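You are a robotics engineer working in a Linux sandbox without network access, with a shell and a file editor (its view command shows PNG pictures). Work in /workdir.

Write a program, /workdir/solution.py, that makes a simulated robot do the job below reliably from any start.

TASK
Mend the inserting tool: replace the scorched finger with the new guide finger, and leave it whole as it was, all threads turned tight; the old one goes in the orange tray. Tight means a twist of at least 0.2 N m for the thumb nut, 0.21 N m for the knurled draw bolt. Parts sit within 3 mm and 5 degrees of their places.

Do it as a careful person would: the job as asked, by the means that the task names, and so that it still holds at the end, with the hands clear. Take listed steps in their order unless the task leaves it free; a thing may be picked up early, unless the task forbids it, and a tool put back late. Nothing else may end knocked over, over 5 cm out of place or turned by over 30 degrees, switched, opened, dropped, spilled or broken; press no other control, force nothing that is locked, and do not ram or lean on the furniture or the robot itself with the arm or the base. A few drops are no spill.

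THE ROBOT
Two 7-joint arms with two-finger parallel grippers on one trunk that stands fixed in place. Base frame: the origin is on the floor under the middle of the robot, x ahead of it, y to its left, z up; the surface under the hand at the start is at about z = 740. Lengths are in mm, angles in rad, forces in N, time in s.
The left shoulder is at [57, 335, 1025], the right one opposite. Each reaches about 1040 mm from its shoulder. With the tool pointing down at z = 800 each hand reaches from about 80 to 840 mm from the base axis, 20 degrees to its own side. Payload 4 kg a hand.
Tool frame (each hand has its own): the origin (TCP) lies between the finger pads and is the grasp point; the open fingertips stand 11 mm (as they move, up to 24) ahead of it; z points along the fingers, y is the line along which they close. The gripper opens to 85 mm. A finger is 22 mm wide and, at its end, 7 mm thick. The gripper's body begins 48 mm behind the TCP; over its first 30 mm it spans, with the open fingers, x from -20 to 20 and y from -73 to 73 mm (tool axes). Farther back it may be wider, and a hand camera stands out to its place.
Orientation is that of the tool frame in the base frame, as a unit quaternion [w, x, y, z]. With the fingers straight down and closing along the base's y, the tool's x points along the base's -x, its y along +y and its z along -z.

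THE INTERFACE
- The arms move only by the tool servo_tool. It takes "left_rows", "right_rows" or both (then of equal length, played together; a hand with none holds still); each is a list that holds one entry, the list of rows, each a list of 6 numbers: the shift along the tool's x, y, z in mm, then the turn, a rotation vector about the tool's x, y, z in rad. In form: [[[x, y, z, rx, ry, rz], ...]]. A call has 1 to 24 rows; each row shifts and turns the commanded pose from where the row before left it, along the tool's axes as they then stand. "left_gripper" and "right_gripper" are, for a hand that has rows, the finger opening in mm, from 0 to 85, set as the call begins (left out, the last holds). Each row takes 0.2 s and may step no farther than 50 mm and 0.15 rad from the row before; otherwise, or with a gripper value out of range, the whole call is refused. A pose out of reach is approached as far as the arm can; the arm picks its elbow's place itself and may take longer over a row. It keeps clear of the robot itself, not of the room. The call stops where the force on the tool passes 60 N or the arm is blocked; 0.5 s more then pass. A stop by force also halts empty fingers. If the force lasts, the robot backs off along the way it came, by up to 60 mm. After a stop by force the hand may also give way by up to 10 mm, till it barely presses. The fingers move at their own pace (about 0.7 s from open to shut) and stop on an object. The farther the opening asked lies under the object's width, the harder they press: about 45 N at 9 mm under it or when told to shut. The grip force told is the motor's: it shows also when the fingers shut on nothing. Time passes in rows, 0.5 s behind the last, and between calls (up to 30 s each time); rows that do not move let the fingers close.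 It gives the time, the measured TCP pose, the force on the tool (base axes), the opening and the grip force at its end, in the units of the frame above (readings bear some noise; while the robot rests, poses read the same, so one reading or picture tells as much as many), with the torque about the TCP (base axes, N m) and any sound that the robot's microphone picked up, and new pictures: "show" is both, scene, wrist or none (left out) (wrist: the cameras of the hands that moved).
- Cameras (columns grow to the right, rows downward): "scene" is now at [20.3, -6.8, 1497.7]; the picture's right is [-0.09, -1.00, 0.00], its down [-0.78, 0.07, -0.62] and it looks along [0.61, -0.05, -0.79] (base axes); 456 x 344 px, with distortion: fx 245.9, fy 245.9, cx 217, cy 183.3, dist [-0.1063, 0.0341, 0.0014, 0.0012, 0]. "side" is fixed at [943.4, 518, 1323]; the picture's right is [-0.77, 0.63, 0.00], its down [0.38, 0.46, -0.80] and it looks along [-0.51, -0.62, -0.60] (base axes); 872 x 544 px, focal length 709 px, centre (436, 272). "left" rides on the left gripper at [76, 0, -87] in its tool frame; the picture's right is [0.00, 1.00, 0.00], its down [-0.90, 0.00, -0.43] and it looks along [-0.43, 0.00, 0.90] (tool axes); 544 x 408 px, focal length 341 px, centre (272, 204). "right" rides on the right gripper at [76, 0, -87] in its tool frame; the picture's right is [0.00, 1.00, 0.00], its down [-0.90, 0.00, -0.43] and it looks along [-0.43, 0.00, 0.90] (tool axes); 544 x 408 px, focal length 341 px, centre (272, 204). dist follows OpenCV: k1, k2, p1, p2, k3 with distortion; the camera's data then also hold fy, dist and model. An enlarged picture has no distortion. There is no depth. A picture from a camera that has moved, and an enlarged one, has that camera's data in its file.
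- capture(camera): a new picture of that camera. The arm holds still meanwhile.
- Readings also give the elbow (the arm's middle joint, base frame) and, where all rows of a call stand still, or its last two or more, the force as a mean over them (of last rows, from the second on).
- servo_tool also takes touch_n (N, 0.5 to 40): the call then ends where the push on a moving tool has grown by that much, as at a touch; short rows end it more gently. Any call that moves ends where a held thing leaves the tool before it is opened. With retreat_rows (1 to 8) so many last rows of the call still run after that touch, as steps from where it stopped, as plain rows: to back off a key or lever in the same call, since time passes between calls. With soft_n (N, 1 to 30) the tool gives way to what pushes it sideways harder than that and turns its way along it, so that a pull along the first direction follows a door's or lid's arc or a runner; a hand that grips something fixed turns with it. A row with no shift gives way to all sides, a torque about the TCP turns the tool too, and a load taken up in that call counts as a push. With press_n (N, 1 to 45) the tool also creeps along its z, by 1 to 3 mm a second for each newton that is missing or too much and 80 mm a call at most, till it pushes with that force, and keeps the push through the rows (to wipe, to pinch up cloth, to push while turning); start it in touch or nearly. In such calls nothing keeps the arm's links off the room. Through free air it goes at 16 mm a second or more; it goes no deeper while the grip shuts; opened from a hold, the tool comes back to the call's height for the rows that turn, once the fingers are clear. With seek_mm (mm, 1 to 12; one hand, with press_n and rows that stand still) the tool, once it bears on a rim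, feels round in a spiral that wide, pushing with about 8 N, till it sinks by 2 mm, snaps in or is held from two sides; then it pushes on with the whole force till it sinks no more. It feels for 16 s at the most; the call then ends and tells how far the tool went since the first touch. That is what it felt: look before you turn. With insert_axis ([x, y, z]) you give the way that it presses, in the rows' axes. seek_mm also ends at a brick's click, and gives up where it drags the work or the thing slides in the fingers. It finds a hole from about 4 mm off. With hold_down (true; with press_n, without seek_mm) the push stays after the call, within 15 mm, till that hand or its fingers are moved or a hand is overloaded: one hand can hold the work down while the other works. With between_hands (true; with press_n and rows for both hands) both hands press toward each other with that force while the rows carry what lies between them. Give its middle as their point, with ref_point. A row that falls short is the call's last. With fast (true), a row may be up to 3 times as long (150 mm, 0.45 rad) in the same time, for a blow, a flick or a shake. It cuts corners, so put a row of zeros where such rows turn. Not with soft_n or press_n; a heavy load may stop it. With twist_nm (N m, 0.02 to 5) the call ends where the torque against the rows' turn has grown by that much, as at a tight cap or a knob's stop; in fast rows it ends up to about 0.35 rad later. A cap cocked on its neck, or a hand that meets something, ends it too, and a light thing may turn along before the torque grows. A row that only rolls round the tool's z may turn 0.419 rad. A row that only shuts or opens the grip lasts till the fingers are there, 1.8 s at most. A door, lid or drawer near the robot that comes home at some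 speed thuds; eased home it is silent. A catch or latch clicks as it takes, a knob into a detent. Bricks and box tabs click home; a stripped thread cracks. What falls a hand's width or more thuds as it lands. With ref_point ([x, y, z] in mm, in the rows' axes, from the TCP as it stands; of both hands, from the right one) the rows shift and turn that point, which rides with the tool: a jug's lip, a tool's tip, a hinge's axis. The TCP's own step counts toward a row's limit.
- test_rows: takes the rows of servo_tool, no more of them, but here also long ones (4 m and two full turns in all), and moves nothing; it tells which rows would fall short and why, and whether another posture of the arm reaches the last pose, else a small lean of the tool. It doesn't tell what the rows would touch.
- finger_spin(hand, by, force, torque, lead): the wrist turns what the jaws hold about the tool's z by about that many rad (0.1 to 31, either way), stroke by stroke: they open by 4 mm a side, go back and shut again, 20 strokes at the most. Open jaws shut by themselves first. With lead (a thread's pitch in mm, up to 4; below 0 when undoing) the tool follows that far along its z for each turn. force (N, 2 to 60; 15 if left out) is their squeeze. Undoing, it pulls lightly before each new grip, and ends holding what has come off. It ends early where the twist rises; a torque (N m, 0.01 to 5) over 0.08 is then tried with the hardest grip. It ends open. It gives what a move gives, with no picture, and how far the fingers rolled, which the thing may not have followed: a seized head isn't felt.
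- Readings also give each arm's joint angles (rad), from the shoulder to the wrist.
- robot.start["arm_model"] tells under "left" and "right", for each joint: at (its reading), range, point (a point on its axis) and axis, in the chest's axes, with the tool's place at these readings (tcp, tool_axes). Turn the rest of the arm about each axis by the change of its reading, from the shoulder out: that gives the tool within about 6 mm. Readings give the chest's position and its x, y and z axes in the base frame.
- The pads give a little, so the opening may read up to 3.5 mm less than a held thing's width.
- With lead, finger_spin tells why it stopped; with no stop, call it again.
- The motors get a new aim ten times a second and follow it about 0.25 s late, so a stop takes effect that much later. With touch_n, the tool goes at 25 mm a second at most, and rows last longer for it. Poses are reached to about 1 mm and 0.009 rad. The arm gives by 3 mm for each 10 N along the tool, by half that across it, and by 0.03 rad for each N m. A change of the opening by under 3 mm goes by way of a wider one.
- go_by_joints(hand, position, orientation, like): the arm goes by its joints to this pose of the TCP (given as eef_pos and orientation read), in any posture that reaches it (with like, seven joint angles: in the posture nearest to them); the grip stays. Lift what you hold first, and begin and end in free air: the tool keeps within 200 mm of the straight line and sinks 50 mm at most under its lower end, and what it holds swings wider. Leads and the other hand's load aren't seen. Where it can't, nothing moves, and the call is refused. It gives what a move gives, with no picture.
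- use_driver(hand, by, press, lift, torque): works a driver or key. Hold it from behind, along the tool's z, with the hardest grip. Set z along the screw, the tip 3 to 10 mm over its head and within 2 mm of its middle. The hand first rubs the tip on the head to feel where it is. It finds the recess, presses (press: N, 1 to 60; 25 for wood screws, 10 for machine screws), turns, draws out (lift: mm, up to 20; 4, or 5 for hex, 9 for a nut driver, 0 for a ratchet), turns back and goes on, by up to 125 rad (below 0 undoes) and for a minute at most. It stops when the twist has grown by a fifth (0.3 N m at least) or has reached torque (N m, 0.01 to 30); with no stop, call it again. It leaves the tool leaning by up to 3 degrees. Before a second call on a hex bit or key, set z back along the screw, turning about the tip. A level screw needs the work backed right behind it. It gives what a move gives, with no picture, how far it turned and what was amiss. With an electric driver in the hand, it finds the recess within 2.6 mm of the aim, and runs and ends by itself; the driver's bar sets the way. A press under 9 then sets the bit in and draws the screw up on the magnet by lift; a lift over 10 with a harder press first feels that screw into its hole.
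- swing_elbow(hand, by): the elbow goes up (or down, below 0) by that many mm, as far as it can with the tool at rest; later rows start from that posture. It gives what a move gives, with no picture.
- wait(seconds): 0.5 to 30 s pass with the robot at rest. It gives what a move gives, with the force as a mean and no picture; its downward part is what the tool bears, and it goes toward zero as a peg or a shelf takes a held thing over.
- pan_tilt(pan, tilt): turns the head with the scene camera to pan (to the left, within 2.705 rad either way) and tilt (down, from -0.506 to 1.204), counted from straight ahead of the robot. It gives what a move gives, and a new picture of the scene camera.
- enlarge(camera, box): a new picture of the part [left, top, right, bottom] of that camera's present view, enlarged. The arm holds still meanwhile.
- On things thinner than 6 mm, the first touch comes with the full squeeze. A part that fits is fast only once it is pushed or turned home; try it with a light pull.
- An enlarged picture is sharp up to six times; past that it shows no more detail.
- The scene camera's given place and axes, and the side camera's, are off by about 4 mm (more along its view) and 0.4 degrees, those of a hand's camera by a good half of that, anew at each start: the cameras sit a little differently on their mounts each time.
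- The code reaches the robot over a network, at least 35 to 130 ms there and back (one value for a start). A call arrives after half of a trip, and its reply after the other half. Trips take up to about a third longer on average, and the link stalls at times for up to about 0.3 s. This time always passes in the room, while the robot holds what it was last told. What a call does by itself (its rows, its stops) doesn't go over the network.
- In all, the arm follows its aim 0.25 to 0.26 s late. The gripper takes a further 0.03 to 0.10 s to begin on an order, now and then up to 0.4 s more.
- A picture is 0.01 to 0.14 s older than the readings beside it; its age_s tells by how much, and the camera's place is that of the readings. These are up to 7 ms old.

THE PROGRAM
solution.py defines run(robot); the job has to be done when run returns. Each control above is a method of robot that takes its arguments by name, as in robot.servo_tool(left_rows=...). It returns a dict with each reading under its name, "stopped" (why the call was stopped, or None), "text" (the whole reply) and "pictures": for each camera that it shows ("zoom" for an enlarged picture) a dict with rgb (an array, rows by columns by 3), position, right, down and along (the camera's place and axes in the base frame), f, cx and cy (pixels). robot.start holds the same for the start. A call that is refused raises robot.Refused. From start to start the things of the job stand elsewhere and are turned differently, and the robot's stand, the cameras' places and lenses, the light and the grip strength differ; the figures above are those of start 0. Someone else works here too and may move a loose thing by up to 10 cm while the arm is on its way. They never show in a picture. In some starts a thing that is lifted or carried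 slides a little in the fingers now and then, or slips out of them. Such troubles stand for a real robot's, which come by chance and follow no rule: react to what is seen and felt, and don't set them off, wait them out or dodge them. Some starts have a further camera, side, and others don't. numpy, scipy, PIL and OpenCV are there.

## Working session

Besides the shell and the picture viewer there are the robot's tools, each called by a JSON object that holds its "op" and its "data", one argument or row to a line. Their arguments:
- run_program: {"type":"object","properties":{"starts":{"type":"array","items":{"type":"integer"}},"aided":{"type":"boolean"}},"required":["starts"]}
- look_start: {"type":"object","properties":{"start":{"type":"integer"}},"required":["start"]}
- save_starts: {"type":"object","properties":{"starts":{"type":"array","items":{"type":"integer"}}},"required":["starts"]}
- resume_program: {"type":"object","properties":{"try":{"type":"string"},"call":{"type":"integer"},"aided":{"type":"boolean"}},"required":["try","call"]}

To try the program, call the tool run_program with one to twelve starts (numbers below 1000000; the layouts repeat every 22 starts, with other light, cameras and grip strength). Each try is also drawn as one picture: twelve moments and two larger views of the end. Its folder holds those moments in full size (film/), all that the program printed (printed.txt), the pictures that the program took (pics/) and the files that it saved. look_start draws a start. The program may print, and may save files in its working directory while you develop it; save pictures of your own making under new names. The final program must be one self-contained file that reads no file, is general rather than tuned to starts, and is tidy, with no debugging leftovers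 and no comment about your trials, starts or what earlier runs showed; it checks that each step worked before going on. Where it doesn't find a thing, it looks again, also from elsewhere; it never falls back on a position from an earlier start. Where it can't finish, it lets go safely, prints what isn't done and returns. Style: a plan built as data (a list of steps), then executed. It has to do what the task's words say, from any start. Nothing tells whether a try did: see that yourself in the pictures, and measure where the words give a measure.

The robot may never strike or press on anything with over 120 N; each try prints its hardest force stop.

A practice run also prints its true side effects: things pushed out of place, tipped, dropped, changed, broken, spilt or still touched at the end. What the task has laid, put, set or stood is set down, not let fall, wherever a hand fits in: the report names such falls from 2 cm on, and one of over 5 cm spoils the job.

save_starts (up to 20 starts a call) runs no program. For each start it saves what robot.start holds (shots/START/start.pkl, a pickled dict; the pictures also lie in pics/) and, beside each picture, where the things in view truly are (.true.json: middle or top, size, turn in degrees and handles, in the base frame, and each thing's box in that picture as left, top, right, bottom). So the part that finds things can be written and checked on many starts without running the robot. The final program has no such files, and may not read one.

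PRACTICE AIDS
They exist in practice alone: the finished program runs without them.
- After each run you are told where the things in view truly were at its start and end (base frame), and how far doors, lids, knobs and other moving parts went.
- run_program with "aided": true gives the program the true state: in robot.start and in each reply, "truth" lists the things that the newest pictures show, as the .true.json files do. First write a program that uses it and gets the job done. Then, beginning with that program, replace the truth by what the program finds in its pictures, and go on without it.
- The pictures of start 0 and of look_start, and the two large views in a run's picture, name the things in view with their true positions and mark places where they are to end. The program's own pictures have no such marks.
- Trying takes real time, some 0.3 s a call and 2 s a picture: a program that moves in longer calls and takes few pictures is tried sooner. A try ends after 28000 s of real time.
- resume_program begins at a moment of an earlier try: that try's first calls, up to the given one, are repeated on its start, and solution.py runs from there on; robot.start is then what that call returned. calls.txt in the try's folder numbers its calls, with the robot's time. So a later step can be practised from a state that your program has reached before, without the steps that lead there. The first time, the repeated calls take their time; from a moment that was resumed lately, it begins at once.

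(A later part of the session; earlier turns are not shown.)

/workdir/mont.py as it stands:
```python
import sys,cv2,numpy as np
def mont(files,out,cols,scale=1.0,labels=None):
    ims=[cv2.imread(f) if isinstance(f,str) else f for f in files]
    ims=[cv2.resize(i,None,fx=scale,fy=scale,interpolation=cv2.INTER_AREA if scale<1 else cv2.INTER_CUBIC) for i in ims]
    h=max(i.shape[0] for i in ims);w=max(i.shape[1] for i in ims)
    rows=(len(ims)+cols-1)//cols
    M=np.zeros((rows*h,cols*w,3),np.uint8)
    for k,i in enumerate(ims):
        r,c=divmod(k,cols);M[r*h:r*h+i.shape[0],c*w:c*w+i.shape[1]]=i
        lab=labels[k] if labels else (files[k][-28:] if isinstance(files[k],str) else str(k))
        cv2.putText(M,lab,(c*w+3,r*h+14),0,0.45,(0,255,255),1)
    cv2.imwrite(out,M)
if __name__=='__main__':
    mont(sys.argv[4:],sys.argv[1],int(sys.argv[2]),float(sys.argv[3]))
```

View /workdir/runs/070_start141/film.png

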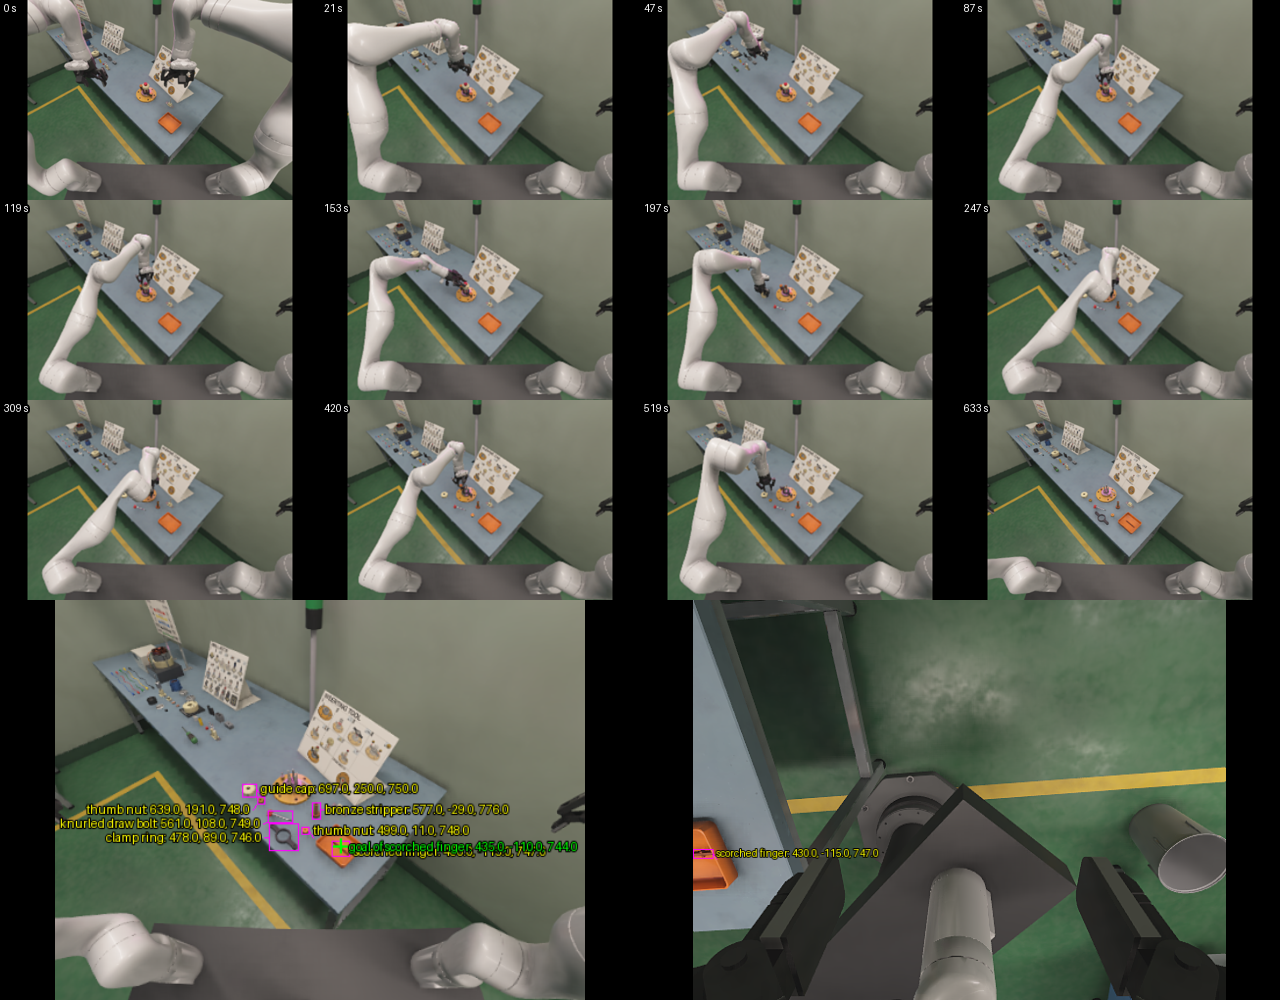

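```bash
cd /workdir && cat src/b_parts.py && ls runs/070_start141/pics | tail -30 && tail -40 runs/070_start141/calls.txt | cut -c1-200
```

```text
# ---------------------------------------------------------------- the things of the job

COLOURS = {  # hue (degrees), saturation and value, each from and to
    "red": (-40, 12, 0.4, 1.1, 0.15, 2), "amber": (22, 55, 0.33, 1.1, 0.25, 2),
    "brass": (5, 60, 0.33, 1.1, 0.22, 2), "bronze": (3, 40, 0.3, 1.1, 0.1, 2),
    "orange": (6, 29, 0.5, 1.1, 0.25, 2), "cream": (18, 75, 0.1, 0.48, 0.33, 2),
    "rust": (-12, 24, 0.4, 1.1, 0.06, 0.55), "black": (-99, 299, -1, 0.5, -1, 0.52),
    "steel": (-99, 299, -1, 0.3, 0.12, 2)}


@dataclass(eq=False)
class Piece:
    """A convex piece of a thing; the outline of a traced piece shows in pictures."""
    points: np.ndarray
    colour: str = None
    traced: bool = True
    solid: bool = True
    floor: bool = False     # whether a fallen part can come to lie on it

    def moved(self, p, Q):
        return replace(self, points=self.points @ Q.T + p)

    @cached_property
    def filling(self):
        """Points all over the piece, for clearance tests."""
        hull, low, high = ConvexHull(self.points), self.points.min(0), self.points.max(0)
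        counts = np.ceil((high - low) / max(4, (hull.volume / 100) ** (1 / 3))).astype(int) + 1
        grid = np.array(list(itertools.product(*map(np.linspace, low, high, counts))))
        return np.r_[self.points, grid[(grid @ hull.equations[:, :3].T + hull.equations[:, 3]).max(1) < 0.1]]


def disc(r, z, x=0.0, y=0.0):
    return np.array([r * heading(a) + [x, y, z] for a in around(48 if r > 20 else 20)])


def drum(r, z0, z1, x=0.0, y=0.0, bevel=0.0):
    return np.r_[disc(r, z0, x, y), disc(r, z1 - bevel, x, y), disc(r - bevel, z1, x, y)]


def block(dx, dy, z0, z1, x=0.0, y=0.0, corner=0.0):
    rim = [(np.array([dx / 2 - corner, dy / 2 - corner, 0]) + corner * heading(a)) * [sx, sy, 0]
           for sx in (-1, 1) for sy in (-1, 1) for a in np.linspace(0, np.pi / 2, 5 if corner else 1)]
    return np.array([v + [x, y, z] for v in rim for z in (z0, z1)])


def hole(r, z, x=0.0):
    return Piece(disc(r, z, x), solid=False)


@dataclass(eq=False)
class Grip:
    """The hand's pose in the axes of the part that it holds."""
    offset: np.ndarray
    axes: np.ndarray
    yaw: float
    width: float
    opening: float
    cost: float = 0.0
    barred: tuple = ()      # the seats into which the part does not go from this grip

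    def hand(self, p, Q):
        return p + Q @ self.offset, Q @ self.axes

    def part(self, p, R):
        Q = R @ self.axes.T
        return p - Q @ self.offset, Q

    def barring(self, place):
        return replace(self, barred=(*self.barred, place))

    def resembles(self, other):
        return np.abs(np.diag(self.axes.T @ other.axes)).sum() > 2.8 and norm(self.offset - other.offset) < 10


def grips(width, opening, height, past, yaws, tilts, x=0.0, cost=0.0, exact=True):
    """Grips whose fingertips reach so far past a point of the part; tilts are in degrees.

    Only from an exact grip may the part go into the tool."""
    found = []
    for yaw, tilt in itertools.product(yaws, np.radians(tilts)):
        axes = hand_axes(yaw, tilt)
        offset = np.array([x, 0, height]) - axes[:, 2] * (pad_reach(width) - past)
        found.append(Grip(offset, axes, yaw, width, opening, cost + 2 * abs(tilt) * exact, () if exact else ("tool",)))
    return found


def rescues(width, opening, height, past, yaws, tilts, exact=False):
    """Grips for a part that has fallen over or is hard to reach."""
    return grips(width, opening, height, past, yaws, (*tilts, *np.negative(tilts)), cost=6, exact=exact)


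def tipped(degrees):
    return turn([0, np.radians(degrees), 0])


def lying(Q):
    return abs(Q[2, 2]) < 0.9


def turned_round(Q, count):
    return [about_z(a) @ Q for a in around(count)]


@dataclass(eq=False)
class Kind:
    """What is known of a sort of thing. Its origin is the middle of its underside."""
    shape: list
    fold: int = 0           # how many times it looks alike in a full turn; 0 if it is round
    grips: list = ()
    rise: float = 0.0       # the lift that frees it from its seat
    leeway: float = 0.0     # stopping no higher than this over its seat, it has gone in
    thread: float = 0.0     # how much higher it stands when it is unscrewed
    rests: tuple = (LEVEL,)  # the ways in which it can stand or lie; it is put down in the first

    @cached_property
    def points(self):
        return np.concatenate([piece.points for piece in self.shape])

    @cached_property
    def middle(self):
        return (self.points.min(0) + self.points.max(0)) / 2

    @cached_property
    def boxes(self):
        spans = [(piece.points.min(0), piece.points.max(0)) for piece in self.shape if piece.solid]
        return np.array([[*(low + high) / 2, *(high - low) / 2, 0] for low, high in spans])

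    def attitudes(self, rest=LEVEL, count=24):
        """A way of resting, in all directions that look different."""
        if lying(rest):
            return turned_round(rest, count)
        return turned_round(rest, count)[:count // 2] if self.fold else [rest]

    def propped(self, rest):
        """Attitudes near a way of resting, with one side propped up."""
        if lying(rest):
            return [Q for degrees in (-14, 14) for Q in turned_round(tipped(degrees) @ rest, 48)]
        return [turn(0.33 * heading(a)) @ Q for Q in self.attitudes(rest, 48) for a in around(8)]

    def resting(self, spot, Q):
        """The position at which the thing, turned by Q, rests with its middle over the spot."""
        return at(spot - Q @ self.middle, spot[2] - (self.points @ Q[2]).min())


STUDS, FLANGE = (-62.0, 62.0), 13.6
BODY = Kind(fold=2, shape=[
    Piece(drum(85, 0, FLANGE, bevel=1), "amber", floor=True), Piece(drum(38, FLANGE, 34), traced=False),
    *(Piece(drum(5.5, FLANGE, 17.2, *70 * heading(a + np.pi / 6)[:2])) for a in around(6)),
    *(Piece(drum(r, FLANGE, z, x), traced=False) for x in STUDS for r, z in ((8, 38), (3, 57.5)))])
HOLDER = Kind(fold=2, shape=[
    *(Piece(block(21, 21.4, 0, 3.5, x), "steel") for x in (-26.7, 26.7)),
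    *(Piece(drum(4.2, 3.5, 7, x), "steel") for x in (-27.8, 27.8)),
    Piece(block(32.6, 27, 0, 4.2), "cream"), Piece(block(23.2, 20.2, 4.2, 21), "cream", traced=False),
    Piece(block(5, 7, 21, 81), traced=False, solid=False)])
TRAY = Kind(fold=2, shape=[
    Piece(np.r_[block(126, 106, 0, 0, corner=10), block(131, 111, 28, 30, corner=11)], "orange", solid=False),
    Piece(block(124, 104, 0, 4), "orange", traced=False, floor=True),
    *(Piece(block(4, 100, 0, 29, x=x), "orange", traced=False) for x in (-63, 63)),
    *(Piece(block(120, 4, 0, 29, y=y), "orange", traced=False) for y in (-53, 53))])
SLIGHT, ALL_ROUND = (0, -5, 5, -11, 11), around(24)
BOLT = Kind(
    [Piece(drum(2.1, 0, 80), "steel"), Piece(drum(10.5, 80, 84), "red"), Piece(drum(13.5, 84, 96), "red")],
    grips=grips(27, 42, 90, 6, ALL_ROUND, (-55, 55)) + rescues(27, 44, 90, 5, (0, np.pi), (65, 82, 100, 115)),
    rise=88, leeway=8, thread=4.4, rests=(tipped(82.5),))
CAP = Kind(
    [Piece(drum(27.9, 0, 21.5, bevel=2.2), "cream"), hole(8.2, 21.5), hole(23.5, 0),
     Piece(np.r_[disc(8.2, 8), disc(1, 0)], solid=False)],
    grips=(grips(56, 72, 11, 7, ALL_ROUND, SLIGHT) + rescues(56, 76, 13, 4, ALL_ROUND, (22, 40, 50, 90))
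           + rescues(56, 76, 8.5, 4, ALL_ROUND, (130, 140))),
    rise=34, leeway=3.5, rests=(LEVEL, tipped(90), tipped(180)))
STRIPPER = Kind(
    [Piece(drum(16.6, 0, 10), "bronze"), Piece(drum(7.8, 10, 71), "bronze"), hole(4.4, 71)],
    grips=(grips(16, 26, 65.5, 6, ALL_ROUND, SLIGHT) + rescues(16, 32, 45, 3, ALL_ROUND, (25, 50, 60, 70))
           + rescues(16, 32, 30, 6, (0, np.pi), (80, 98, 115))),
    rise=68, leeway=8, rests=(LEVEL, tipped(98.2)))
NUT = Kind(
    [Piece(drum(7, 0, 6), "brass"), Piece(drum(12.1, 6, 17), "brass"), hole(3.2, 17), hole(3.2, 0)],
    grips=(grips(25, 33, 11, 6.5, ALL_ROUND, (0,)) + rescues(25, 38, 12, 2.5, ALL_ROUND, (20, 40, 50))
           + rescues(25, 38, 10.5, 5, (0, np.pi), (72, 90, 108)) + rescues(25, 38, 5, 2.5, ALL_ROUND, (130, 140))),
    rise=14, leeway=5, thread=6, rests=(LEVEL, tipped(90), tipped(180)))
RING = Kind(
    [Piece(block(144, 18.4, 0, 12, corner=9.2), "black"), Piece(drum(29.5, 0, 12), "black"),
     hole(23.3, 12), *(hole(3.5, 12, x) for x in STUDS)],
    grips=(grips(59, 74, 6, 3, (0, np.pi), (0, -5, 5))
           + rescues(59, 72, 7.5, 1, [a for a in around(18) if abs(np.sin(a)) < 0.7], (3, 15, 28))),
    fold=2, rise=68, leeway=4.5)


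def finger_kind(colour):
    """A guide finger, held across its thickness (its x axis) or, by one edge, across its breadth."""
    blade = np.r_[block(5, 7, 0, 70), block(2, 5, 77.5, 77.5)]
    holds = grips(5, 14, 62, 10, (-np.pi / 2, np.pi / 2), (0, -6, 6, -12, 12))
    for x in (-7, 7):
        holds += grips(7, 17, 62, 10, (0, np.pi), (0, -8, 8, -16, 16), x, cost=0.5)
    for width, yaws in ((5, (-np.pi / 2, np.pi / 2)), (7, (0, np.pi))):
        for height, (tilt, past) in itertools.product((34, 48, 62), ((55, -5), (66, -2.2), (90, 2))):
            holds += rescues(width, width + 10, height, past, yaws, (tilt,), exact=True)
    return Kind([Piece(block(11, 7, 16, 20), colour), Piece(blade, colour)], fold=2, grips=holds, rise=70,
                leeway=12.5, rests=(tipped(90) @ about_z(np.pi / 2), tipped(93.3)))


FINGER, SCORCHED = finger_kind("steel"), finger_kind("rust")
SLOTS = [f"finger {k}" for k in range(6)]
ASSEMBLY = {  # name: kind, seat in the axes of the tool's body, turn there
    **{name: (FINGER, at(20 * heading(a), 18.5), a) for name, a in zip(SLOTS, around(6))},
    "clamp ring": (RING, UP * 38, 0), "stripper": (STRIPPER, UP * 38, 0),
    "first nut": (NUT, [STUDS[0], 0, 50], 0), "second nut": (NUT, [STUDS[1], 0, 50], 0),
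    "guide cap": (CAP, UP * 88.5, 0), "draw bolt": (BOLT, UP * 30, 0)}


@dataclass(eq=False)
class Thing:
    """A thing on the bench, and where it is thought to be."""
    name: str
    kind: Kind
    p: np.ndarray
    Q: np.ndarray
    seat: tuple = None
    place: str = "table"    # or "tool", "holder", "tray", "hand", "flange" or "lost"
    shunned: tuple = ()     # the grips that have failed on it

    @property
    def middle(self):
        return self.p + self.Q @ self.kind.middle

    def pieces(self):
        return [piece.moved(self.p, self.Q) for piece in self.kind.shape]


def tool_with(names):
    """The tool's body with the named parts on it, as one thing to look for."""
    parts = [piece.moved(np.array(p), about_z(a))
             for kind, p, a in map(ASSEMBLY.get, names) for piece in kind.shape]
    for piece in parts:
        piece.traced &= piece.points[:, 2].max() > 60 and piece.colour not in ("steel", "bronze")
        piece.colour = piece.colour if piece.colour in ("red", "cream", "black") else None
    return Kind(BODY.shape + parts, fold=2)


122_left.json
122_left.png
187_left.json
187_left.png
251_left.json
251_left.png
267_left.json
267_left.png
274_left.json
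274_left.png
276_left.json
276_left.png
285_left.json
285_left.png
287_left.json
287_left.png
294_left.json
294_left.png
296_left.json
296_left.png
298_left.json
298_left.png
300_left.json
300_left.png
314_left.json
314_left.png
316_left.json
316_left.png
318_left.json
318_left.png
238 560.8 s servo_tool
239 561.8 s servo_tool
240 565.6 s servo_tool
241 566.8 s servo_tool
242 570.5 s servo_tool
243 570.6 s capture
244 573.9 s servo_tool
245 574.0 s capture
246 576.1 s servo_tool
247 577.6 s servo_tool
248 578.6 s servo_tool
249 579.8 s servo_tool
250 581.7 s servo_tool
251 581.8 s capture
252 584.8 s servo_tool
253 584.9 s capture
254 589.6 s servo_tool
255 589.8 s capture
256 593.6 s servo_tool
257 593.7 s capture
258 596.6 s servo_tool
259 597.6 s servo_tool
260 600.0 s servo_tool
261 601.1 s servo_tool
262 602.1 s servo_tool
263 603.3 s servo_tool
264 606.8 s servo_tool
265 608.1 s servo_tool
266 611.7 s servo_tool
267 612.7 s servo_tool
268 614.1 s servo_tool
269 615.7 s servo_tool
270 615.8 s capture
271 620.0 s servo_tool
272 620.1 s capture
273 625.0 s servo_tool
274 625.1 s capture
275 627.5 s servo_tool
276 628.8 s servo_tool
277 633.2 s servo_tool
```

```bash
cd /workdir && python3 -c "
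import mont
mont.mont(['runs/070_start141/pics/%d_left.png'%k for k in (296,300,314,316,318)],'v/m141.png',2,1.3)
"
```

```text
(no output)
```

View /workdir/v/m141.png

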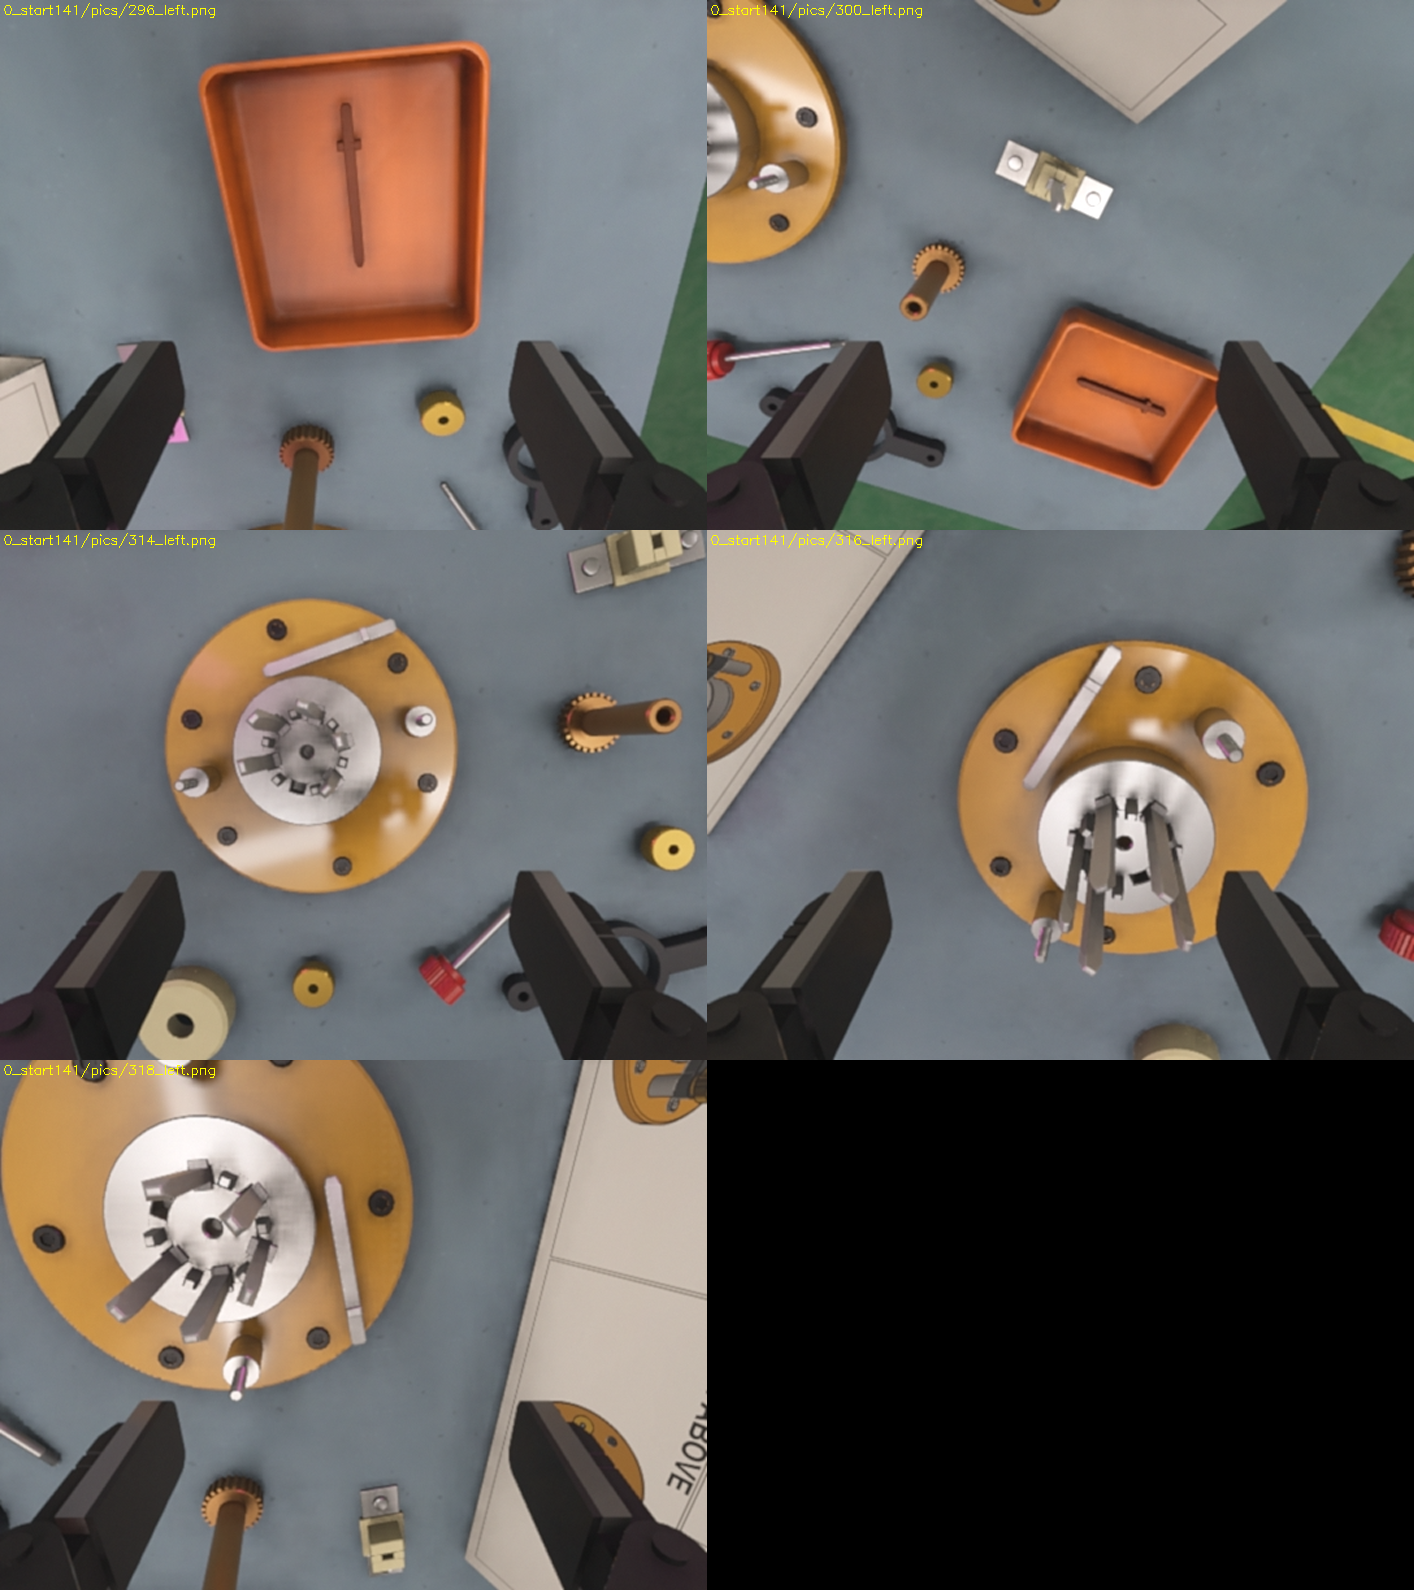

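```bash
cd /workdir && cat t18.py && cat src/d_arm.py src/e_bench.py
```

```text
exec(open('/workdir/t16.py').read().split('seen=set()')[0])
seen=set()
for f in sorted(glob.glob('/workdir/runs/0[2-9]*_start*/states.pkl'),reverse=True):
    L=int(f.split('start')[1].split('/')[0])%22
    d=pickle.load(open(f,'rb')).get(14)
    if L in seen or not d or not any(t[0]=='new finger' and t[5]=='holder' and t[4] is not None for t in d[2]['bench'][2]):continue
    seen.add(L)
    class R:start=pickle.load(open(f'/workdir/shots/{L}/start.pkl','rb'))
    w=Worker(R)
    try:restore(w,d[2])
    except Exception as e:print(L,e);continue
    th=w.bench.things['new finger'];out=[];pts=w.bench.obstacles(th)
    for name,goals in(('holder',w.holder_goals()),('tool',w.seat_goals(th))):
      for width in (5,7):
        best=(999,)
        for g in FINGER.grips:
            if not g.barred or g.width!=width:continue
            for goal in goals:
                for arm in w.arms:
                    hp,Rr=g.hand(goal.p,goal.Q)
                    if Rr[2,2]>-0.3:continue
                    e=arm.strain(hp,Rr)+.5*arm.strain(hp+70*UP,Rr)
                    if e>best[0]:continue
                    c=crowding(hand_boxes(g.opening),hp,Rr,pts)
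                    best=min(best,(round(e+c,1),arm.side[0],round(np.degrees(np.arccos(-g.axes[2,2]))),round(c,1)))
        out.append(f'{name}{width} '+' '.join(map(str,best)).ljust(16))
    print(str(L).ljust(3),w.body.p[:2].round(),round(np.degrees(bearing(th.seat[1][:,0]))),*out)
# ---------------------------------------------------------------- one arm

class Arm:
    """Keeps track of an arm's commanded pose and moves it to poses in the base frame."""

    def __init__(self, robot, side):
        self.robot, self.side = robot, side
        model = robot.start["arm_model"][side]
        joints, axes = np.array(model["point"]), np.array(model["axis"])
        self.shoulder = np.array(robot.start["chest position"]) + at(joints[0], joints[1][2])
        self.upper, self.fore = norm(joints[3] - joints[1]), norm(joints[5] - joints[3])
        self.wrist = norm(np.array(model["tcp"]) - joints[5])
        self.roll_sign = np.sign(axes[6] @ np.array(model["tool_axes"][2]))
        self.outward = 1.0 if side == "left" else -1.0
        self.mount = self.table = None      # of the hand camera, once it is calibrated
        self.shift = np.zeros(3)            # makes this arm's readings agree with the other's
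        self.held = self.hold = None        # the thing in the hand and the grip on it
        self.read(robot.start)
        self.resync()

    def read(self, reply):
        def get(name):
            return reply[f"{self.side}_{name}"]

        w, x, y, z = get("orientation")
        self.p, self.R = np.array(get("eef_pos")) + self.shift, Rotation.from_quat([x, y, z, w]).as_matrix()
        self.force = np.array(reply.get(f"{self.side}_mean force", get("force")))
        self.twist = float(np.array(get("wrist_torque")) @ UP)
        self.opening, self.roll = get("opening"), self.roll_sign * get("joint angles")[6]
        self.stopped = reply.get("stopped") or ("out of reach" if "out of reach" in reply.get("text", "") else "")

    def resync(self):
        """Take the commanded pose from the measured one, less what the arm gives under load."""
        push = self.R.T @ self.force if norm(self.force) > 2 else np.zeros(3)
        self.aim_p, self.aim_R = self.p - self.R @ (push * [0.15, 0.15, 0.3]), self.R
        self.fixes = 1

    def posture(self, p, R):
        """Spare reach, wrist bend and wrist roll at a pose, with the elbow up and a little out."""
        reach = p - self.wrist * R[:, 2] - self.shoulder
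        d = norm(reach)
        u = reach / d
        along = min((d * d + self.upper ** 2 - self.fore ** 2) / (2 * d), self.upper)
        up = unit(UP - u * u[2])
        elbow = 0.94 * up + 0.34 * self.outward * np.cross(up, u)
        x, y, z = R.T @ unit(reach - along * u - np.sqrt(self.upper ** 2 - along ** 2) * elbow)
        return self.upper + self.fore - d, np.arccos(np.clip(z, -1, 1)), np.arctan2(-y, x)

    def strain(self, p, R):
        """How awkward a pose is: about 1 where it nears a limit of the arm, far more beyond."""
        spare, bend, roll = self.posture(p, R)
        across = -self.outward * bearing(p - self.wrist * R[:, 2] - self.shoulder)
        excess = np.array([(10 - spare) / 6, 3 - spare, (spare - 330) / 30, (across - 0.88) / 0.07, (bend - 1.9) / 0.1,
                           (0.4 - bend) / 0.12, (abs(roll - 0.25 * self.outward) - 2.3) / 0.2])
        return float(np.exp(np.minimum(excess, 30)).sum())

    def eased(self, p, R, spare=14):
        """R, leaned towards the shoulder as far as it takes to bring p within reach."""
        axis = np.cross(UP, unit(flat(self.shoulder - p)))
        for lean in np.arange(0, 1.2, 0.01):
            if self.posture(p, turn(axis * lean) @ R)[0] >= spare:
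                return turn(axis * lean) @ R
        return R

    def rolled(self, p, R, roll):
        """R, turned about its own z so that the wrist has this roll."""
        return R @ about_z(roll - self.posture(p, R)[2])

    def path(self, p0, R0, p, R, speed):
        """Poses, a row apart, up to (p, R), rolling the way that keeps the wrist in range."""
        lean = swing(R0[:, 2], R[:, 2])
        roll = turn_of((turn(lean) @ R0).T @ R)[2]

        def pose(t, roll):
            return p0 + t * (p - p0), turn(t * lean) @ R0 @ about_z(t * roll)

        def winding(roll):
            rolls = np.unwrap([self.posture(*pose(t, roll))[2] for t in np.linspace(0, 1, 13)])
            return abs(rolls[-1] + 2 * np.pi * round((self.roll - rolls[0]) / (2 * np.pi)))

        if abs(roll) > 0.3:
            roll = min((roll, roll - np.sign(roll) * 2 * np.pi), key=winding)
        n = int(np.ceil(max(norm(p - p0) / (0.2 * speed), np.hypot(norm(lean), roll) / 0.135, 1)))
        return [pose(i / n, roll) for i in range(1, n + 1)]

    def servo(self, poses, opening=None, **options):
        """Play poses; returns True if the call was stopped or fell short before their end."""
        if opening is not None:
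            options[f"{self.side}_gripper"] = float(opening)
        for i in range(0, len(poses), 24):
            part = [(self.aim_p, self.aim_R)] + poses[i:i + 24]
            rows = [[float(v) for v in (*R0.T @ (p - p0), *turn_of(R0.T @ R))]
                    for (p0, R0), (p, R) in zip(part, part[1:])]
            self.read(self.robot.servo_tool(**{f"{self.side}_rows": [rows]}, **options))
            self.aim_p, self.aim_R = part[-1]
            if self.stopped:
                self.resync()
            elif norm(self.force) < 2.5:
                self.fixes = min(self.fixes + 1, 5)
                self.aim_p = self.aim_p + (self.p - self.aim_p) / self.fixes
                self.aim_R = turn(turn_of(self.R @ self.aim_R.T) / self.fixes) @ self.aim_R
            self.follow_load()
            if self.stopped:
                return True
        return False

    def follow_load(self):
        if self.held:
            thing = self.held
            thing.p, thing.Q = self.hold.part(self.p, self.R)
            if "left the tool" in self.stopped or self.opening < max(self.hold.width - 6, 1):
                thing.place, self.held = "lost", None
                raise Slipped(f"the {thing.name} slipped out of the hand")

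    def move(self, p, R=None, speed=200, opening=None, rest=0, **options):
        R = self.aim_R if R is None else R
        return self.servo(self.path(self.aim_p, self.aim_R, p, R, speed) + [(p, R)] * rest, opening, **options)

    def go(self, p, R=None, **options):
        """A move through free air that has to arrive."""
        if self.move(p, R, **options) and norm(self.p - p) > 3:
            raise Trouble(f"the {self.side} hand did not get to {np.round(p)}: {self.stopped}")

    def unwind(self):
        """From high over the table, go by the joints to the arm's plainest posture."""
        self.read(self.robot.go_by_joints(hand=self.side, position=at(self.shoulder + [440, 0, 0], 1090).tolist(),
                                          orientation=[0, 1, 0, 0], like=[0, 0.5, -0.3, 1.3, 0.2, 1.4, 0]))
        self.resync()
        self.follow_load()

    def settle(self, p, R, within=0.6):
        """Trim what is left of the hand's error across the table."""
        for _ in range(2):
            error = flat(self.p - p)
            if np.abs(error).max() < within:
                break
            self.aim_p = at(p, self.aim_p[2]) + 0.75 * error
            self.go(p, R, rest=1)

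    def rolling(self, angle, p):
        """Poses at p that turn the hand clockwise, as seen from the wrist."""
        n = int(np.ceil(abs(angle) / 0.41))
        return [(p, self.aim_R @ about_z(angle * i / n)) for i in range(1, n + 1)]

    def roll_to(self, R, sense):
        """The roll, in this sense, that brings the hand round to R."""
        return sense * ((sense * turn_of(self.aim_R.T @ R)[2] + 0.5) % (2 * np.pi) - 0.5)

    def roll_by(self, angle, sink=0.0, **options):
        """Sink a little and then roll; returns how far the hand went."""
        p, R = self.aim_p - sink * UP, self.aim_R
        if self.servo([(p, R)] * bool(sink) + self.rolling(angle, p), **options):
            return -self.roll_to(R, -np.sign(angle))
        return angle

    def fingers(self, opening):
        self.servo([(self.aim_p, self.aim_R)], opening)

    def look(self, at_load=False):
        """A picture from the hand camera, with the fingers and, unless it is looked at, their load as hidden."""
        view = View(self.robot.capture(camera=self.side)["pictures"][self.side], self.table)
        view.remount(np.zeros(6) if self.mount is None else self.mount, self.shift)
        boxes = hand_boxes(self.opening)[:8] + [0, 0, 0, 1, 1, 1, 0]
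        boxes[:, 3:6] += 0.7 * boxes[:, 6:]
        view.hidden = view.mask([Piece(block(2 * dx, 2 * dy, z - dz, z + dz, x, y)).moved(self.p, self.R)
                                 for x, y, z, dx, dy, dz, _ in boxes], margin=2)
        if self.held and not at_load:
            view.hidden |= view.mask(self.held.pieces(), margin=12)
        return view

    def hold_on(self, thing, grip):
        """Note how the thing sits between the shut fingers, which have centred it."""
        offset, axes = thing.Q.T @ (self.p - thing.p), thing.Q.T @ self.aim_R
        self.hold = replace(grip, offset=offset - axes[:, 1] * (offset @ axes[:, 1]), axes=axes)
        self.held, thing.place = thing, "hand"


# ---------------------------------------------------------------- the bench

class Bench:
    """What is known of the table: the things on it and where it has been seen bare."""

    CELL = 10.0

    def __init__(self, centre):
        steps = np.arange(-600, 601, self.CELL)
        self.centre = centre
        self.cells = at(centre, TABLE) + np.array([[(x, y, 0) for y in steps] for x in steps])
        self.bare = np.zeros(self.cells.shape[:2], bool)
        self.heights = np.zeros(self.bare.shape)    # of what stands on the table and is no part of the job
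        self.things = {}
        self.unknown = np.zeros((0, 3))

    def add(self, thing):
        self.things[thing.name] = thing

    def others(self, thing=None):
        return [other for name, other in self.things.items()
                if other.place not in ("hand", "lost") and not (thing and thing.name == name)]

    def pieces(self, without=None):
        return [piece for thing in self.others(without) for piece in thing.pieces()]

    def floor_heights(self, spot):
        """The heights over the table at which a part can lie near a spot."""
        near = [thing for thing in self.others() if norm(flat(thing.p - spot)) < 95]
        return [0.0] + [piece.points[:, 2].max() for thing in near for piece in thing.kind.shape if piece.floor]

    def obstacles(self, without=None):
        return np.concatenate([self.unknown] + [piece.filling @ thing.Q.T + thing.p for thing in self.others(without)
                                                for piece in thing.kind.shape if piece.solid])

    def index(self, points):
        found = np.round((points[..., :2] - self.cells[0, 0, :2]) / self.CELL).astype(int)
        return tuple(np.moveaxis(np.clip(found, 0, len(self.cells) - 1), -1, 0))

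    def covered(self, without=None):
        covered = np.zeros(self.bare.shape, np.uint8)
        for piece in self.pieces(without):
            cv2.fillConvexPoly(covered, cv2.convexHull(np.int32(self.index(piece.points)[::-1]).T.copy()), 1)
        return covered > 0

    def taken(self, view, without=None):
        """The pixels that the known things account for. What lies on a floor differs from it in colour."""
        pieces = [piece for piece in self.pieces(without) if piece.solid]
        taken = view.mask([piece for piece in pieces if not piece.floor], margin=2)
        for floor in (piece for piece in pieces if piece.floor):
            taken |= view.plain(view.mask([floor]) > (taken | view.hidden))
        return taken

    def note(self, view):
        """Mark the cells that the view shows as bare."""
        pixels = view.pixel(self.cells)
        seen = view.shows(pixels, view.hidden | view.mask(self.pieces(), margin=3))
        self.bare |= seen & (view.sample(cv2.erode(view.likeness("table"), np.ones((3, 3))), pixels) > 0.5)
        self.raise_unknown()

    def give_up(self, spot, radius):
        """Do not count on the table round this spot any more."""
        self.bare &= np.linalg.norm(self.cells - at(spot, TABLE), axis=2) > radius

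    def count_along(self, marked, aim, distances):
        """For each cell, how many marked cells lie at these distances on its way to a point."""
        way = at(aim, TABLE) - self.cells
        way /= np.maximum(np.linalg.norm(way, axis=2, keepdims=True), 1)
        return np.sum([marked[self.index(self.cells + way * d)] for d in distances], 0)

    def raise_unknown(self):
        """Whatever stands beyond bare table, such as the leaflet, is taken to rise steeply away from the tool."""
        unknown = ~ndimage.binary_closing(self.bare | ndimage.binary_dilation(self.covered(), iterations=2))
        unknown &= self.count_along(self.bare, np.zeros(3), range(20, 420, 20)) > 2
        depth = unknown * self.count_along(unknown, self.centre, range(0, 140, 10))
        self.heights = ndimage.grey_dilation(20 * depth, 5)
        contours = []
        for height in range(50, 290, 20):
            above = self.heights[::2, ::2] > height
            contours.append(self.cells[::2, ::2][above & ~ndimage.binary_erosion(above)] + height * UP)
        self.unknown = np.concatenate(contours)

    def table_test(self):
        """A test whether a spot lies over the known part of the table."""
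        table = ndimage.binary_closing(self.bare | self.covered(), iterations=4)
        table = ndimage.binary_dilation(table, iterations=2)
        return lambda spot: table[self.index(spot)]

    def spots(self, thing, Q):
        """Spots where the thing, turned by Q, has bare table all round; the less, the more a spot costs."""
        outline = np.round((thing.kind.points - thing.kind.middle) @ Q[1::-1].T / self.CELL).astype(np.int32)
        under = cv2.fillConvexPoly(np.zeros((21, 21), np.uint8), cv2.convexHull(outline + 10), 1)
        room = self.CELL * cv2.erode(ndimage.distance_transform_edt(self.bare & ~self.covered(thing)), under)
        room[1::2] = room[:, 1::2] = 0
        from_high = self.CELL * ndimage.distance_transform_edt(self.heights < 110)
        costs = 1.5 * np.exp((28 - room) / 18) + 1.5 * np.exp((100 - from_high) / 25)
        return costs[room > 27], self.cells[room > 27]
```

```bash
cd /workdir && cat src/a_geom.py && cat src/dev.py && cat sf.py
```

```text
"""Mends the inserting tool: takes it apart, swaps the scorched finger and builds it up again.

Lengths are in mm and angles in rad. A pose is a position p with a rotation matrix: R for a
hand, Q for a thing. The plan is the list of steps at the end of the file.
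"""
import itertools
from dataclasses import dataclass, replace
from functools import cached_property

import cv2
import numpy as np
from scipy import ndimage
from scipy.spatial import ConvexHull
from scipy.spatial.transform import Rotation

TABLE = 740.0
UP = np.array([0.0, 0.0, 1.0])
LEVEL = np.eye(3)


class Trouble(Exception):
    """A step did not do what it was meant to."""


class Slipped(Trouble):
    """The hand has lost the part."""


class Missed(Trouble):
    """The hand has not got hold of the part."""


# ---------------------------------------------------------------- geometry

def norm(v):
    return float(np.linalg.norm(v))


def unit(v):
    return np.asarray(v, float) / norm(v)


def turn(v):
    return Rotation.from_rotvec(v).as_matrix()


def turn_of(R):
    return Rotation.from_matrix(R).as_rotvec()


def about_z(angle):
    c, s = np.cos(angle), np.sin(angle)
    return np.array([[c, -s, 0], [s, c, 0], [0, 0, 1.0]])


def heading(angle):
    return about_z(angle)[:, 0]


def bearing(v):
    return float(np.arctan2(v[1], v[0]))


def around(count, span=2 * np.pi):
    return np.arange(count) * span / count


def flat(v):
    return np.array([v[0], v[1], 0.0])


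def at(p, z):
    return np.array([p[0], p[1], z], float)


def swing(a, b):
    """The smallest rotation that takes direction a to direction b, as a rotation vector."""
    n = np.cross(a, b)
    return unit(n) * np.arctan2(norm(n), a @ b) if norm(n) > 1e-9 else np.zeros(3)


def hand_axes(yaw, tilt=0.0):
    """Fingers down with the camera side towards yaw; a positive tilt leans the wrist that way."""
    return about_z(yaw) @ np.diag([1.0, -1.0, -1.0]) @ turn([0.0, -tilt, 0.0])


def pad_reach(opening):
    """How far the fingertips stand ahead of the TCP."""
    return np.sqrt(57.15 ** 2 - (opening / 2 - 5.5) ** 2) - 32.6


def hand_boxes(opening):
    """The hand as rounded boxes in its own axes: centre, half sizes, radius. Fingers first."""
    tip, y = pad_reach(opening), opening / 2
    finger = np.array([[0, y + 3.5, tip - 19, 11, 3.5, 19, 0], [0, y + 8, tip - 28, 7, 3, 9, 4],
                       [0, y + 15, tip - 51, 8, 0, 0, 14], [0, y / 2 + 34, -58, 8, 0, 4, 16]])
    body = [[0, 0, -72, 8, 28, 12, 14], [0, 0, -215, 0, 0, 105, 52], [-45, 0, -100, 0, 0, 0, 26],
            [85, 0, -95, 0, 0, 0, 27], [62, 0, -145, 0, 20, 0, 33]]
    return np.r_[finger, finger * [1, -1, 1, 1, 1, 1, 1], body]


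def clearance(boxes, p, R, points):
    """The least distance of boxes at a pose from the table and the points; below 0 they cut."""
    lowest = p[2] + boxes[:, :3] @ R[2] - boxes[:, 3:6] @ np.abs(R[2]) - boxes[:, 6]
    local = (points[points[:, 2] > lowest.min() - 20] - p) @ R
    beyond = np.abs(local[:, None] - boxes[:, :3]) - boxes[:, 3:6]
    gaps = np.linalg.norm(np.maximum(beyond, 0), axis=2) + np.minimum(beyond.max(2), 0) - boxes[:, 6]
    return min(lowest.min() - TABLE, gaps.min(initial=20))


def crowding(boxes, p, R, points):
    """A cost that grows steeply as the boxes come near the table or the points."""
    gap = clearance(boxes, p, R, points)
    return 2 * np.exp(min(-gap / 2.5, 30)) + 3 * min(gap, 0) ** 2




import time, pickle, json, traceback, sys, builtins
np.set_printoptions(precision=1,suppress=True,linewidth=200)
MODEL=pickle.loads(MODELBYTES)
STATE=STATEBYTES
STOP=STOPSTEP
LOG=open('log.txt','w',buffering=1)
def log(*a): builtins.print(*a,file=LOG)
def print(*a): builtins.print(*a,flush=True);log('!!',*a)
class Logged:
    def __init__(s,robot):
        s._r=robot;s.start=dict(robot.start);s.Refused=robot.Refused;s.n=0;s.seen={};s.loads=[];s.truth=s.start.get('truth');s.t=0;s.aided='truth' in s.start
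        s.start.setdefault('arm_model',MODEL)
    def __getattr__(s,name):
        f=getattr(s._r,name)
        def g(**k):
            try:r=f(**k)
            except s.Refused as e:
                log('  REFUSED',name,e,k);raise
            s.n+=1;s.t=r.get('time_s',s.t)
            if r.get('truth'):
                s.truth=r['truth']
                for t in s.truth:
                    if 'centre' in t and ('leaflet' in t['name'] or 'tray' in t['name']):
                        o=s.seen.setdefault(t['name'],t['centre'])
                        if 2<norm(np.array(o)-t['centre'])<200:print('MOVED',t['name'],o,t['centre'],'by call',s.n);s.seen[t['name']]=t['centre']
            if name in('enlarge','capture','test_rows','pan_tilt'):
                log(f'  #{s.n} {name}',k.get('camera'),k.get('box'));return r
            h=k.get('hand') or ('left' if 'left_rows' in k else 'right')
            w,x,y,z=r[h+'_orientation'];R=Rotation.from_quat([x,y,z,w]).as_matrix()
            extra=[l[:110] for l in r['text'].split('\n') if l and not l.startswith(('left_','right_','chest','head','time_s','left joints','right joints'))]
            o={a:(len(b[0]) if a.endswith('rows') else (round(b,2) if isinstance(b,float) else b)) for a,b in k.items() if a!='hand'}
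            o=' '.join(f"{a.replace('left_','').replace('right_','')[:5]}={b}" for a,b in o.items())
            log(f"  #{s.n} [{r['time_s']}] {h[0]} {o}:",np.array(r[h+'_eef_pos']),'lean',np.degrees(R[:2,2]),'y%.0f'%np.degrees(np.arctan2(R[1,0],R[0,0])),'F',np.array(r.get(h+'_mean force',r[h+'_force'])),'T',r[h+'_wrist_torque'][2],'op',r[h+'_opening'],round(r[h+'_grasp_force']),'j7 %.1f'%r[h+'_joint angles'][6],'el',np.round(10*np.array(r[h+'_joint angles'][:3])).astype(int),np.round(r[h+'_elbow']).astype(int),*extra)
            return r
        return g
def true_of(lg,thing):
    if thing is None:return ''
    key={'first nut':'nut','second nut':'nut','new finger':'guide finger','tray':'tray','holder':'zzz'}.get(thing.name,thing.name)
    c=[t for t in lg.truth or [] if 'centre' in t and key in t['name']]
    if not c:return ''
    t=min(c,key=lambda t:norm(np.array(t['centre'])-thing.middle))
    return f"TRUE-belief {np.array(t['centre'])-thing.middle} at {t['centre']} yaw {t['yaw']} (belief {np.degrees(bearing(thing.Q[:,0])):.0f}) tilt {t['tilt']} (belief {tilt_of(thing.Q)})"
def dump(w):
    return dict(arms=[(a.mount,a.table,a.shift) for a in w.arms],arm=w.arms.index(w.arm) if w.arm else None,turns=w.turns,
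      bench=w.bench and (w.bench.cells[60,60],np.packbits(w.bench.bare),[(t.name,[k for k,v in globals().items() if v is t.kind][0],t.p,t.Q,t.seat,t.place) for t in w.bench.things.values()]))
def restore(w,d):
    for a,(m,t,s) in zip(w.arms,d['arms']):a.mount,a.table,a.shift=m,t,s;a.p=a.p+s;a.resync()
    w.arm=None if d['arm'] is None else w.arms[d['arm']];w.turns=d['turns']
    c,bare,things=d['bench'];w.bench=Bench(c);w.bench.bare=np.unpackbits(bare)[:121*121].reshape(121,121)>0
    for n,k,p,Q,seat,place in things:w.bench.add(Thing(n,globals()[k],p,Q,seat,place))
    w.body=w.bench.things["tool's body"];w.bench.raise_unknown()
def instrument(w,lg):
    def wrap(name,before=None,after=None):
        f=getattr(w,name)
        def g(*a,**k):
            if before:before(*a,**k)
            t=time.time();r=f(*a,**k)
            if after:after(r,time.time()-t,*a,**k)
            return r
        setattr(w,name,g)
    def refresh(*a):
        if lg.aided:
            try:lg.capture(camera='side')
            except lg.Refused:pass
    def chose(m,dt,thing,place):
        g=m.goal;hp,R=m.grip.hand(g.p,g.Q);sp,S=m.grip.hand(thing.p,thing.Q)
        log(f'> choose {thing.name} {thing.place}->{g.place} {m.arm.side} barred {m.grip.barred} gripyaw {np.degrees(m.grip.yaw):.0f} tilt {np.degrees(np.arccos(np.clip(-m.grip.axes[2,2],-1,1))):.0f} off {m.grip.offset} to {g.p} yaw {np.degrees(bearing(g.Q[:,0])):.0f} tilt {np.degrees(np.arccos(np.clip(g.Q[2,2],-1,1))):.0f} posture',np.array(m.arm.posture(sp,S)),np.array(m.arm.posture(hp,R)),f'{dt:.1f}s','gaps %.1f %.1f'%tuple(clearance(hand_boxes(m.grip.opening),a,b,w.bench.obstacles(thing)) for a,b in((sp,S),(hp,R))))
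    wrap('choose',after=chose)
    wrap('take',before=lambda th,g:(refresh(),log('> take',th.name,th.place,true_of(lg,th))),after=lambda r,dt,th,g:log('> taken',th.name,true_of(lg,th)))
    wrap('lower',before=lambda *a,**k:log('> lower',true_of(lg,w.arm.held)),after=lambda r,dt,*a,**k:log(f'> height {r:.1f}'))
    def lg_go(r,dt,place):log('> released',last[0].name,true_of(lg,last[0]))
    last=[None]
    wrap('let_go',before=lambda place:last.__setitem__(0,w.arm.held),after=lg_go)
    wrap('locate',after=lambda r,dt,th:log('> located',th.name,th.place,th.p,true_of(lg,th),f'{dt:.0f}s'))
    wrap('study',before=lambda th:log('> study',th.name,th.middle,'tilt',tilt_of(th.Q)))
    wrap('calibrate',after=lambda r,dt,v:log('> calibrated',w.arm.side,w.body.p,np.degrees(bearing(w.body.Q[:,0])).round(2),w.arm.mount[:3],np.degrees(w.arm.mount[3:]),w.arm.shift))
    wrap('feel_height',after=lambda r,dt:log('> felt',round(r,2),'->',round(w.body.p[2]+r,2)))
    wrap('has_slid',after=lambda r,dt:log('> has_slid',r,true_of(lg,w.arm.held),f'{dt:.1f}s'))
    wrap('lower_bolt',after=lambda r,dt,*a:log(f'> height {r:.1f}',true_of(lg,w.arm.held)))
    wrap('recover',before=lambda th:(refresh(),log('> recover',th.name,th.place,true_of(lg,th))))
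    G=globals()
    def spy(name):
        f=G[name]
        def g(*a):
            r=f(*a);log(f'> {name} {r[0]:.2f}',r[1],'tilt',tilt_of(r[2]),f'(match {a[2]:.2f})' if name=='sighting' else '');return r
        G[name]=g
    spy('sighting');spy('from_two_sides')
    def inspect(f=w.inspect,fp=fit_pose):
        spy('fit_pose');f();G['fit_pose']=fp
    w.inspect=inspect
    for a in w.arms:
        def look(a=a,f=a.look,**k):
            if a.held:lg.loads.append((lg.n+1,a.held.name,kind_name(a.held.kind),a.side,a.p,a.R,a.opening,a.held.p,a.held.Q,a.mount,a.table,a.shift));pickle.dump(lg.loads,open('loads.pkl','wb'))
            v=f(**k)
            if a.held:log('> load',a.held.name,true_of(lg,a.held))
            return v
        a.look=look
    if 'scenario' in G:scenario(w,lg,wrap)
def tilt_of(Q):return round(np.degrees(np.arccos(np.clip(Q[2,2],-1,1))))
def kind_name(kind):return [k for k,v in globals().items() if v is kind][0]
def run(robot):
    lg=Logged(robot);w=Worker(lg);first=0
    if STATE:
        first,lg.n,d=pickle.loads(STATE);restore(w,d)
    instrument(w,lg);states={};times=[]
    for index,(skill,*names) in list(enumerate(PLAN))[first:STOP]:
        log(f'=== {index} {skill} {names} call {lg.n} t={lg.t}');t0=lg.t
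        states[index]=(index,lg.n,dump(w));pickle.dump(states,open('states.pkl','wb'))
        try:getattr(w,skill)(*names)
        except Exception as e:
            log(traceback.format_exc());print(f'FAILED step {index} {skill} {names} call {lg.n}: {type(e).__name__} {e}');w.stand_down();break
    else:
        states[index+1]=(index+1,lg.n,dump(w));pickle.dump(states,open('states.pkl','wb'));print('done',lg.t,lg.n,{k:round(v) for k,v in w.turns.items()})


import os
def scenario(w,lg,wrap):
    """let parts go near the flange; the truth helps on where the program fails"""
    n=int(os.getcwd().split('start')[-1].split('/')[0]);g=np.random.default_rng(n);now={}
    todo={'stripper':g.uniform(40,85),'first nut':g.uniform(64,85),'second nut':g.uniform(64,85),'clamp ring':g.uniform(25,110)}
    for a in w.arms:
        def servo(poses,opening=None,a=a,f=a.servo,**k):
            if a.held and a.held.name in todo and not k:
                d=np.array([norm(flat(a.hold.part(p,R)[0]-w.body.p)) for p,R in poses])
                if d[-1]>115:
                    r=todo.pop(a.held.name);i=int(np.argmax(d>=r));p0=poses[i-1][0] if i else a.aim_p;d0=d[i-1] if i else norm(flat(a.held.p-w.body.p))
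                    q=p0+(poses[i][0]-p0)*np.clip((r-d0)/max(d[i]-d0,1),0,1)
                    f(poses[:i]+[(q,poses[i][1])]);print('TEST drop',a.held.name,'at r',round(r))
                    h,a.held=a.held,None;f([(a.aim_p,a.aim_R)],min(a.opening+9,85));f([(a.aim_p+UP*30,a.aim_R)]);f([(a.aim_p,a.aim_R)],0);a.held=h;a.follow_load()
            return f(poses,opening,**k)
        a.servo=servo
    def locate(thing,f=w.locate):
        try:f(thing)
        except Trouble:print('NOTFOUND',thing.name);log('> located',thing.name,'none',true_of(lg,thing));raise
    w.locate=locate
```

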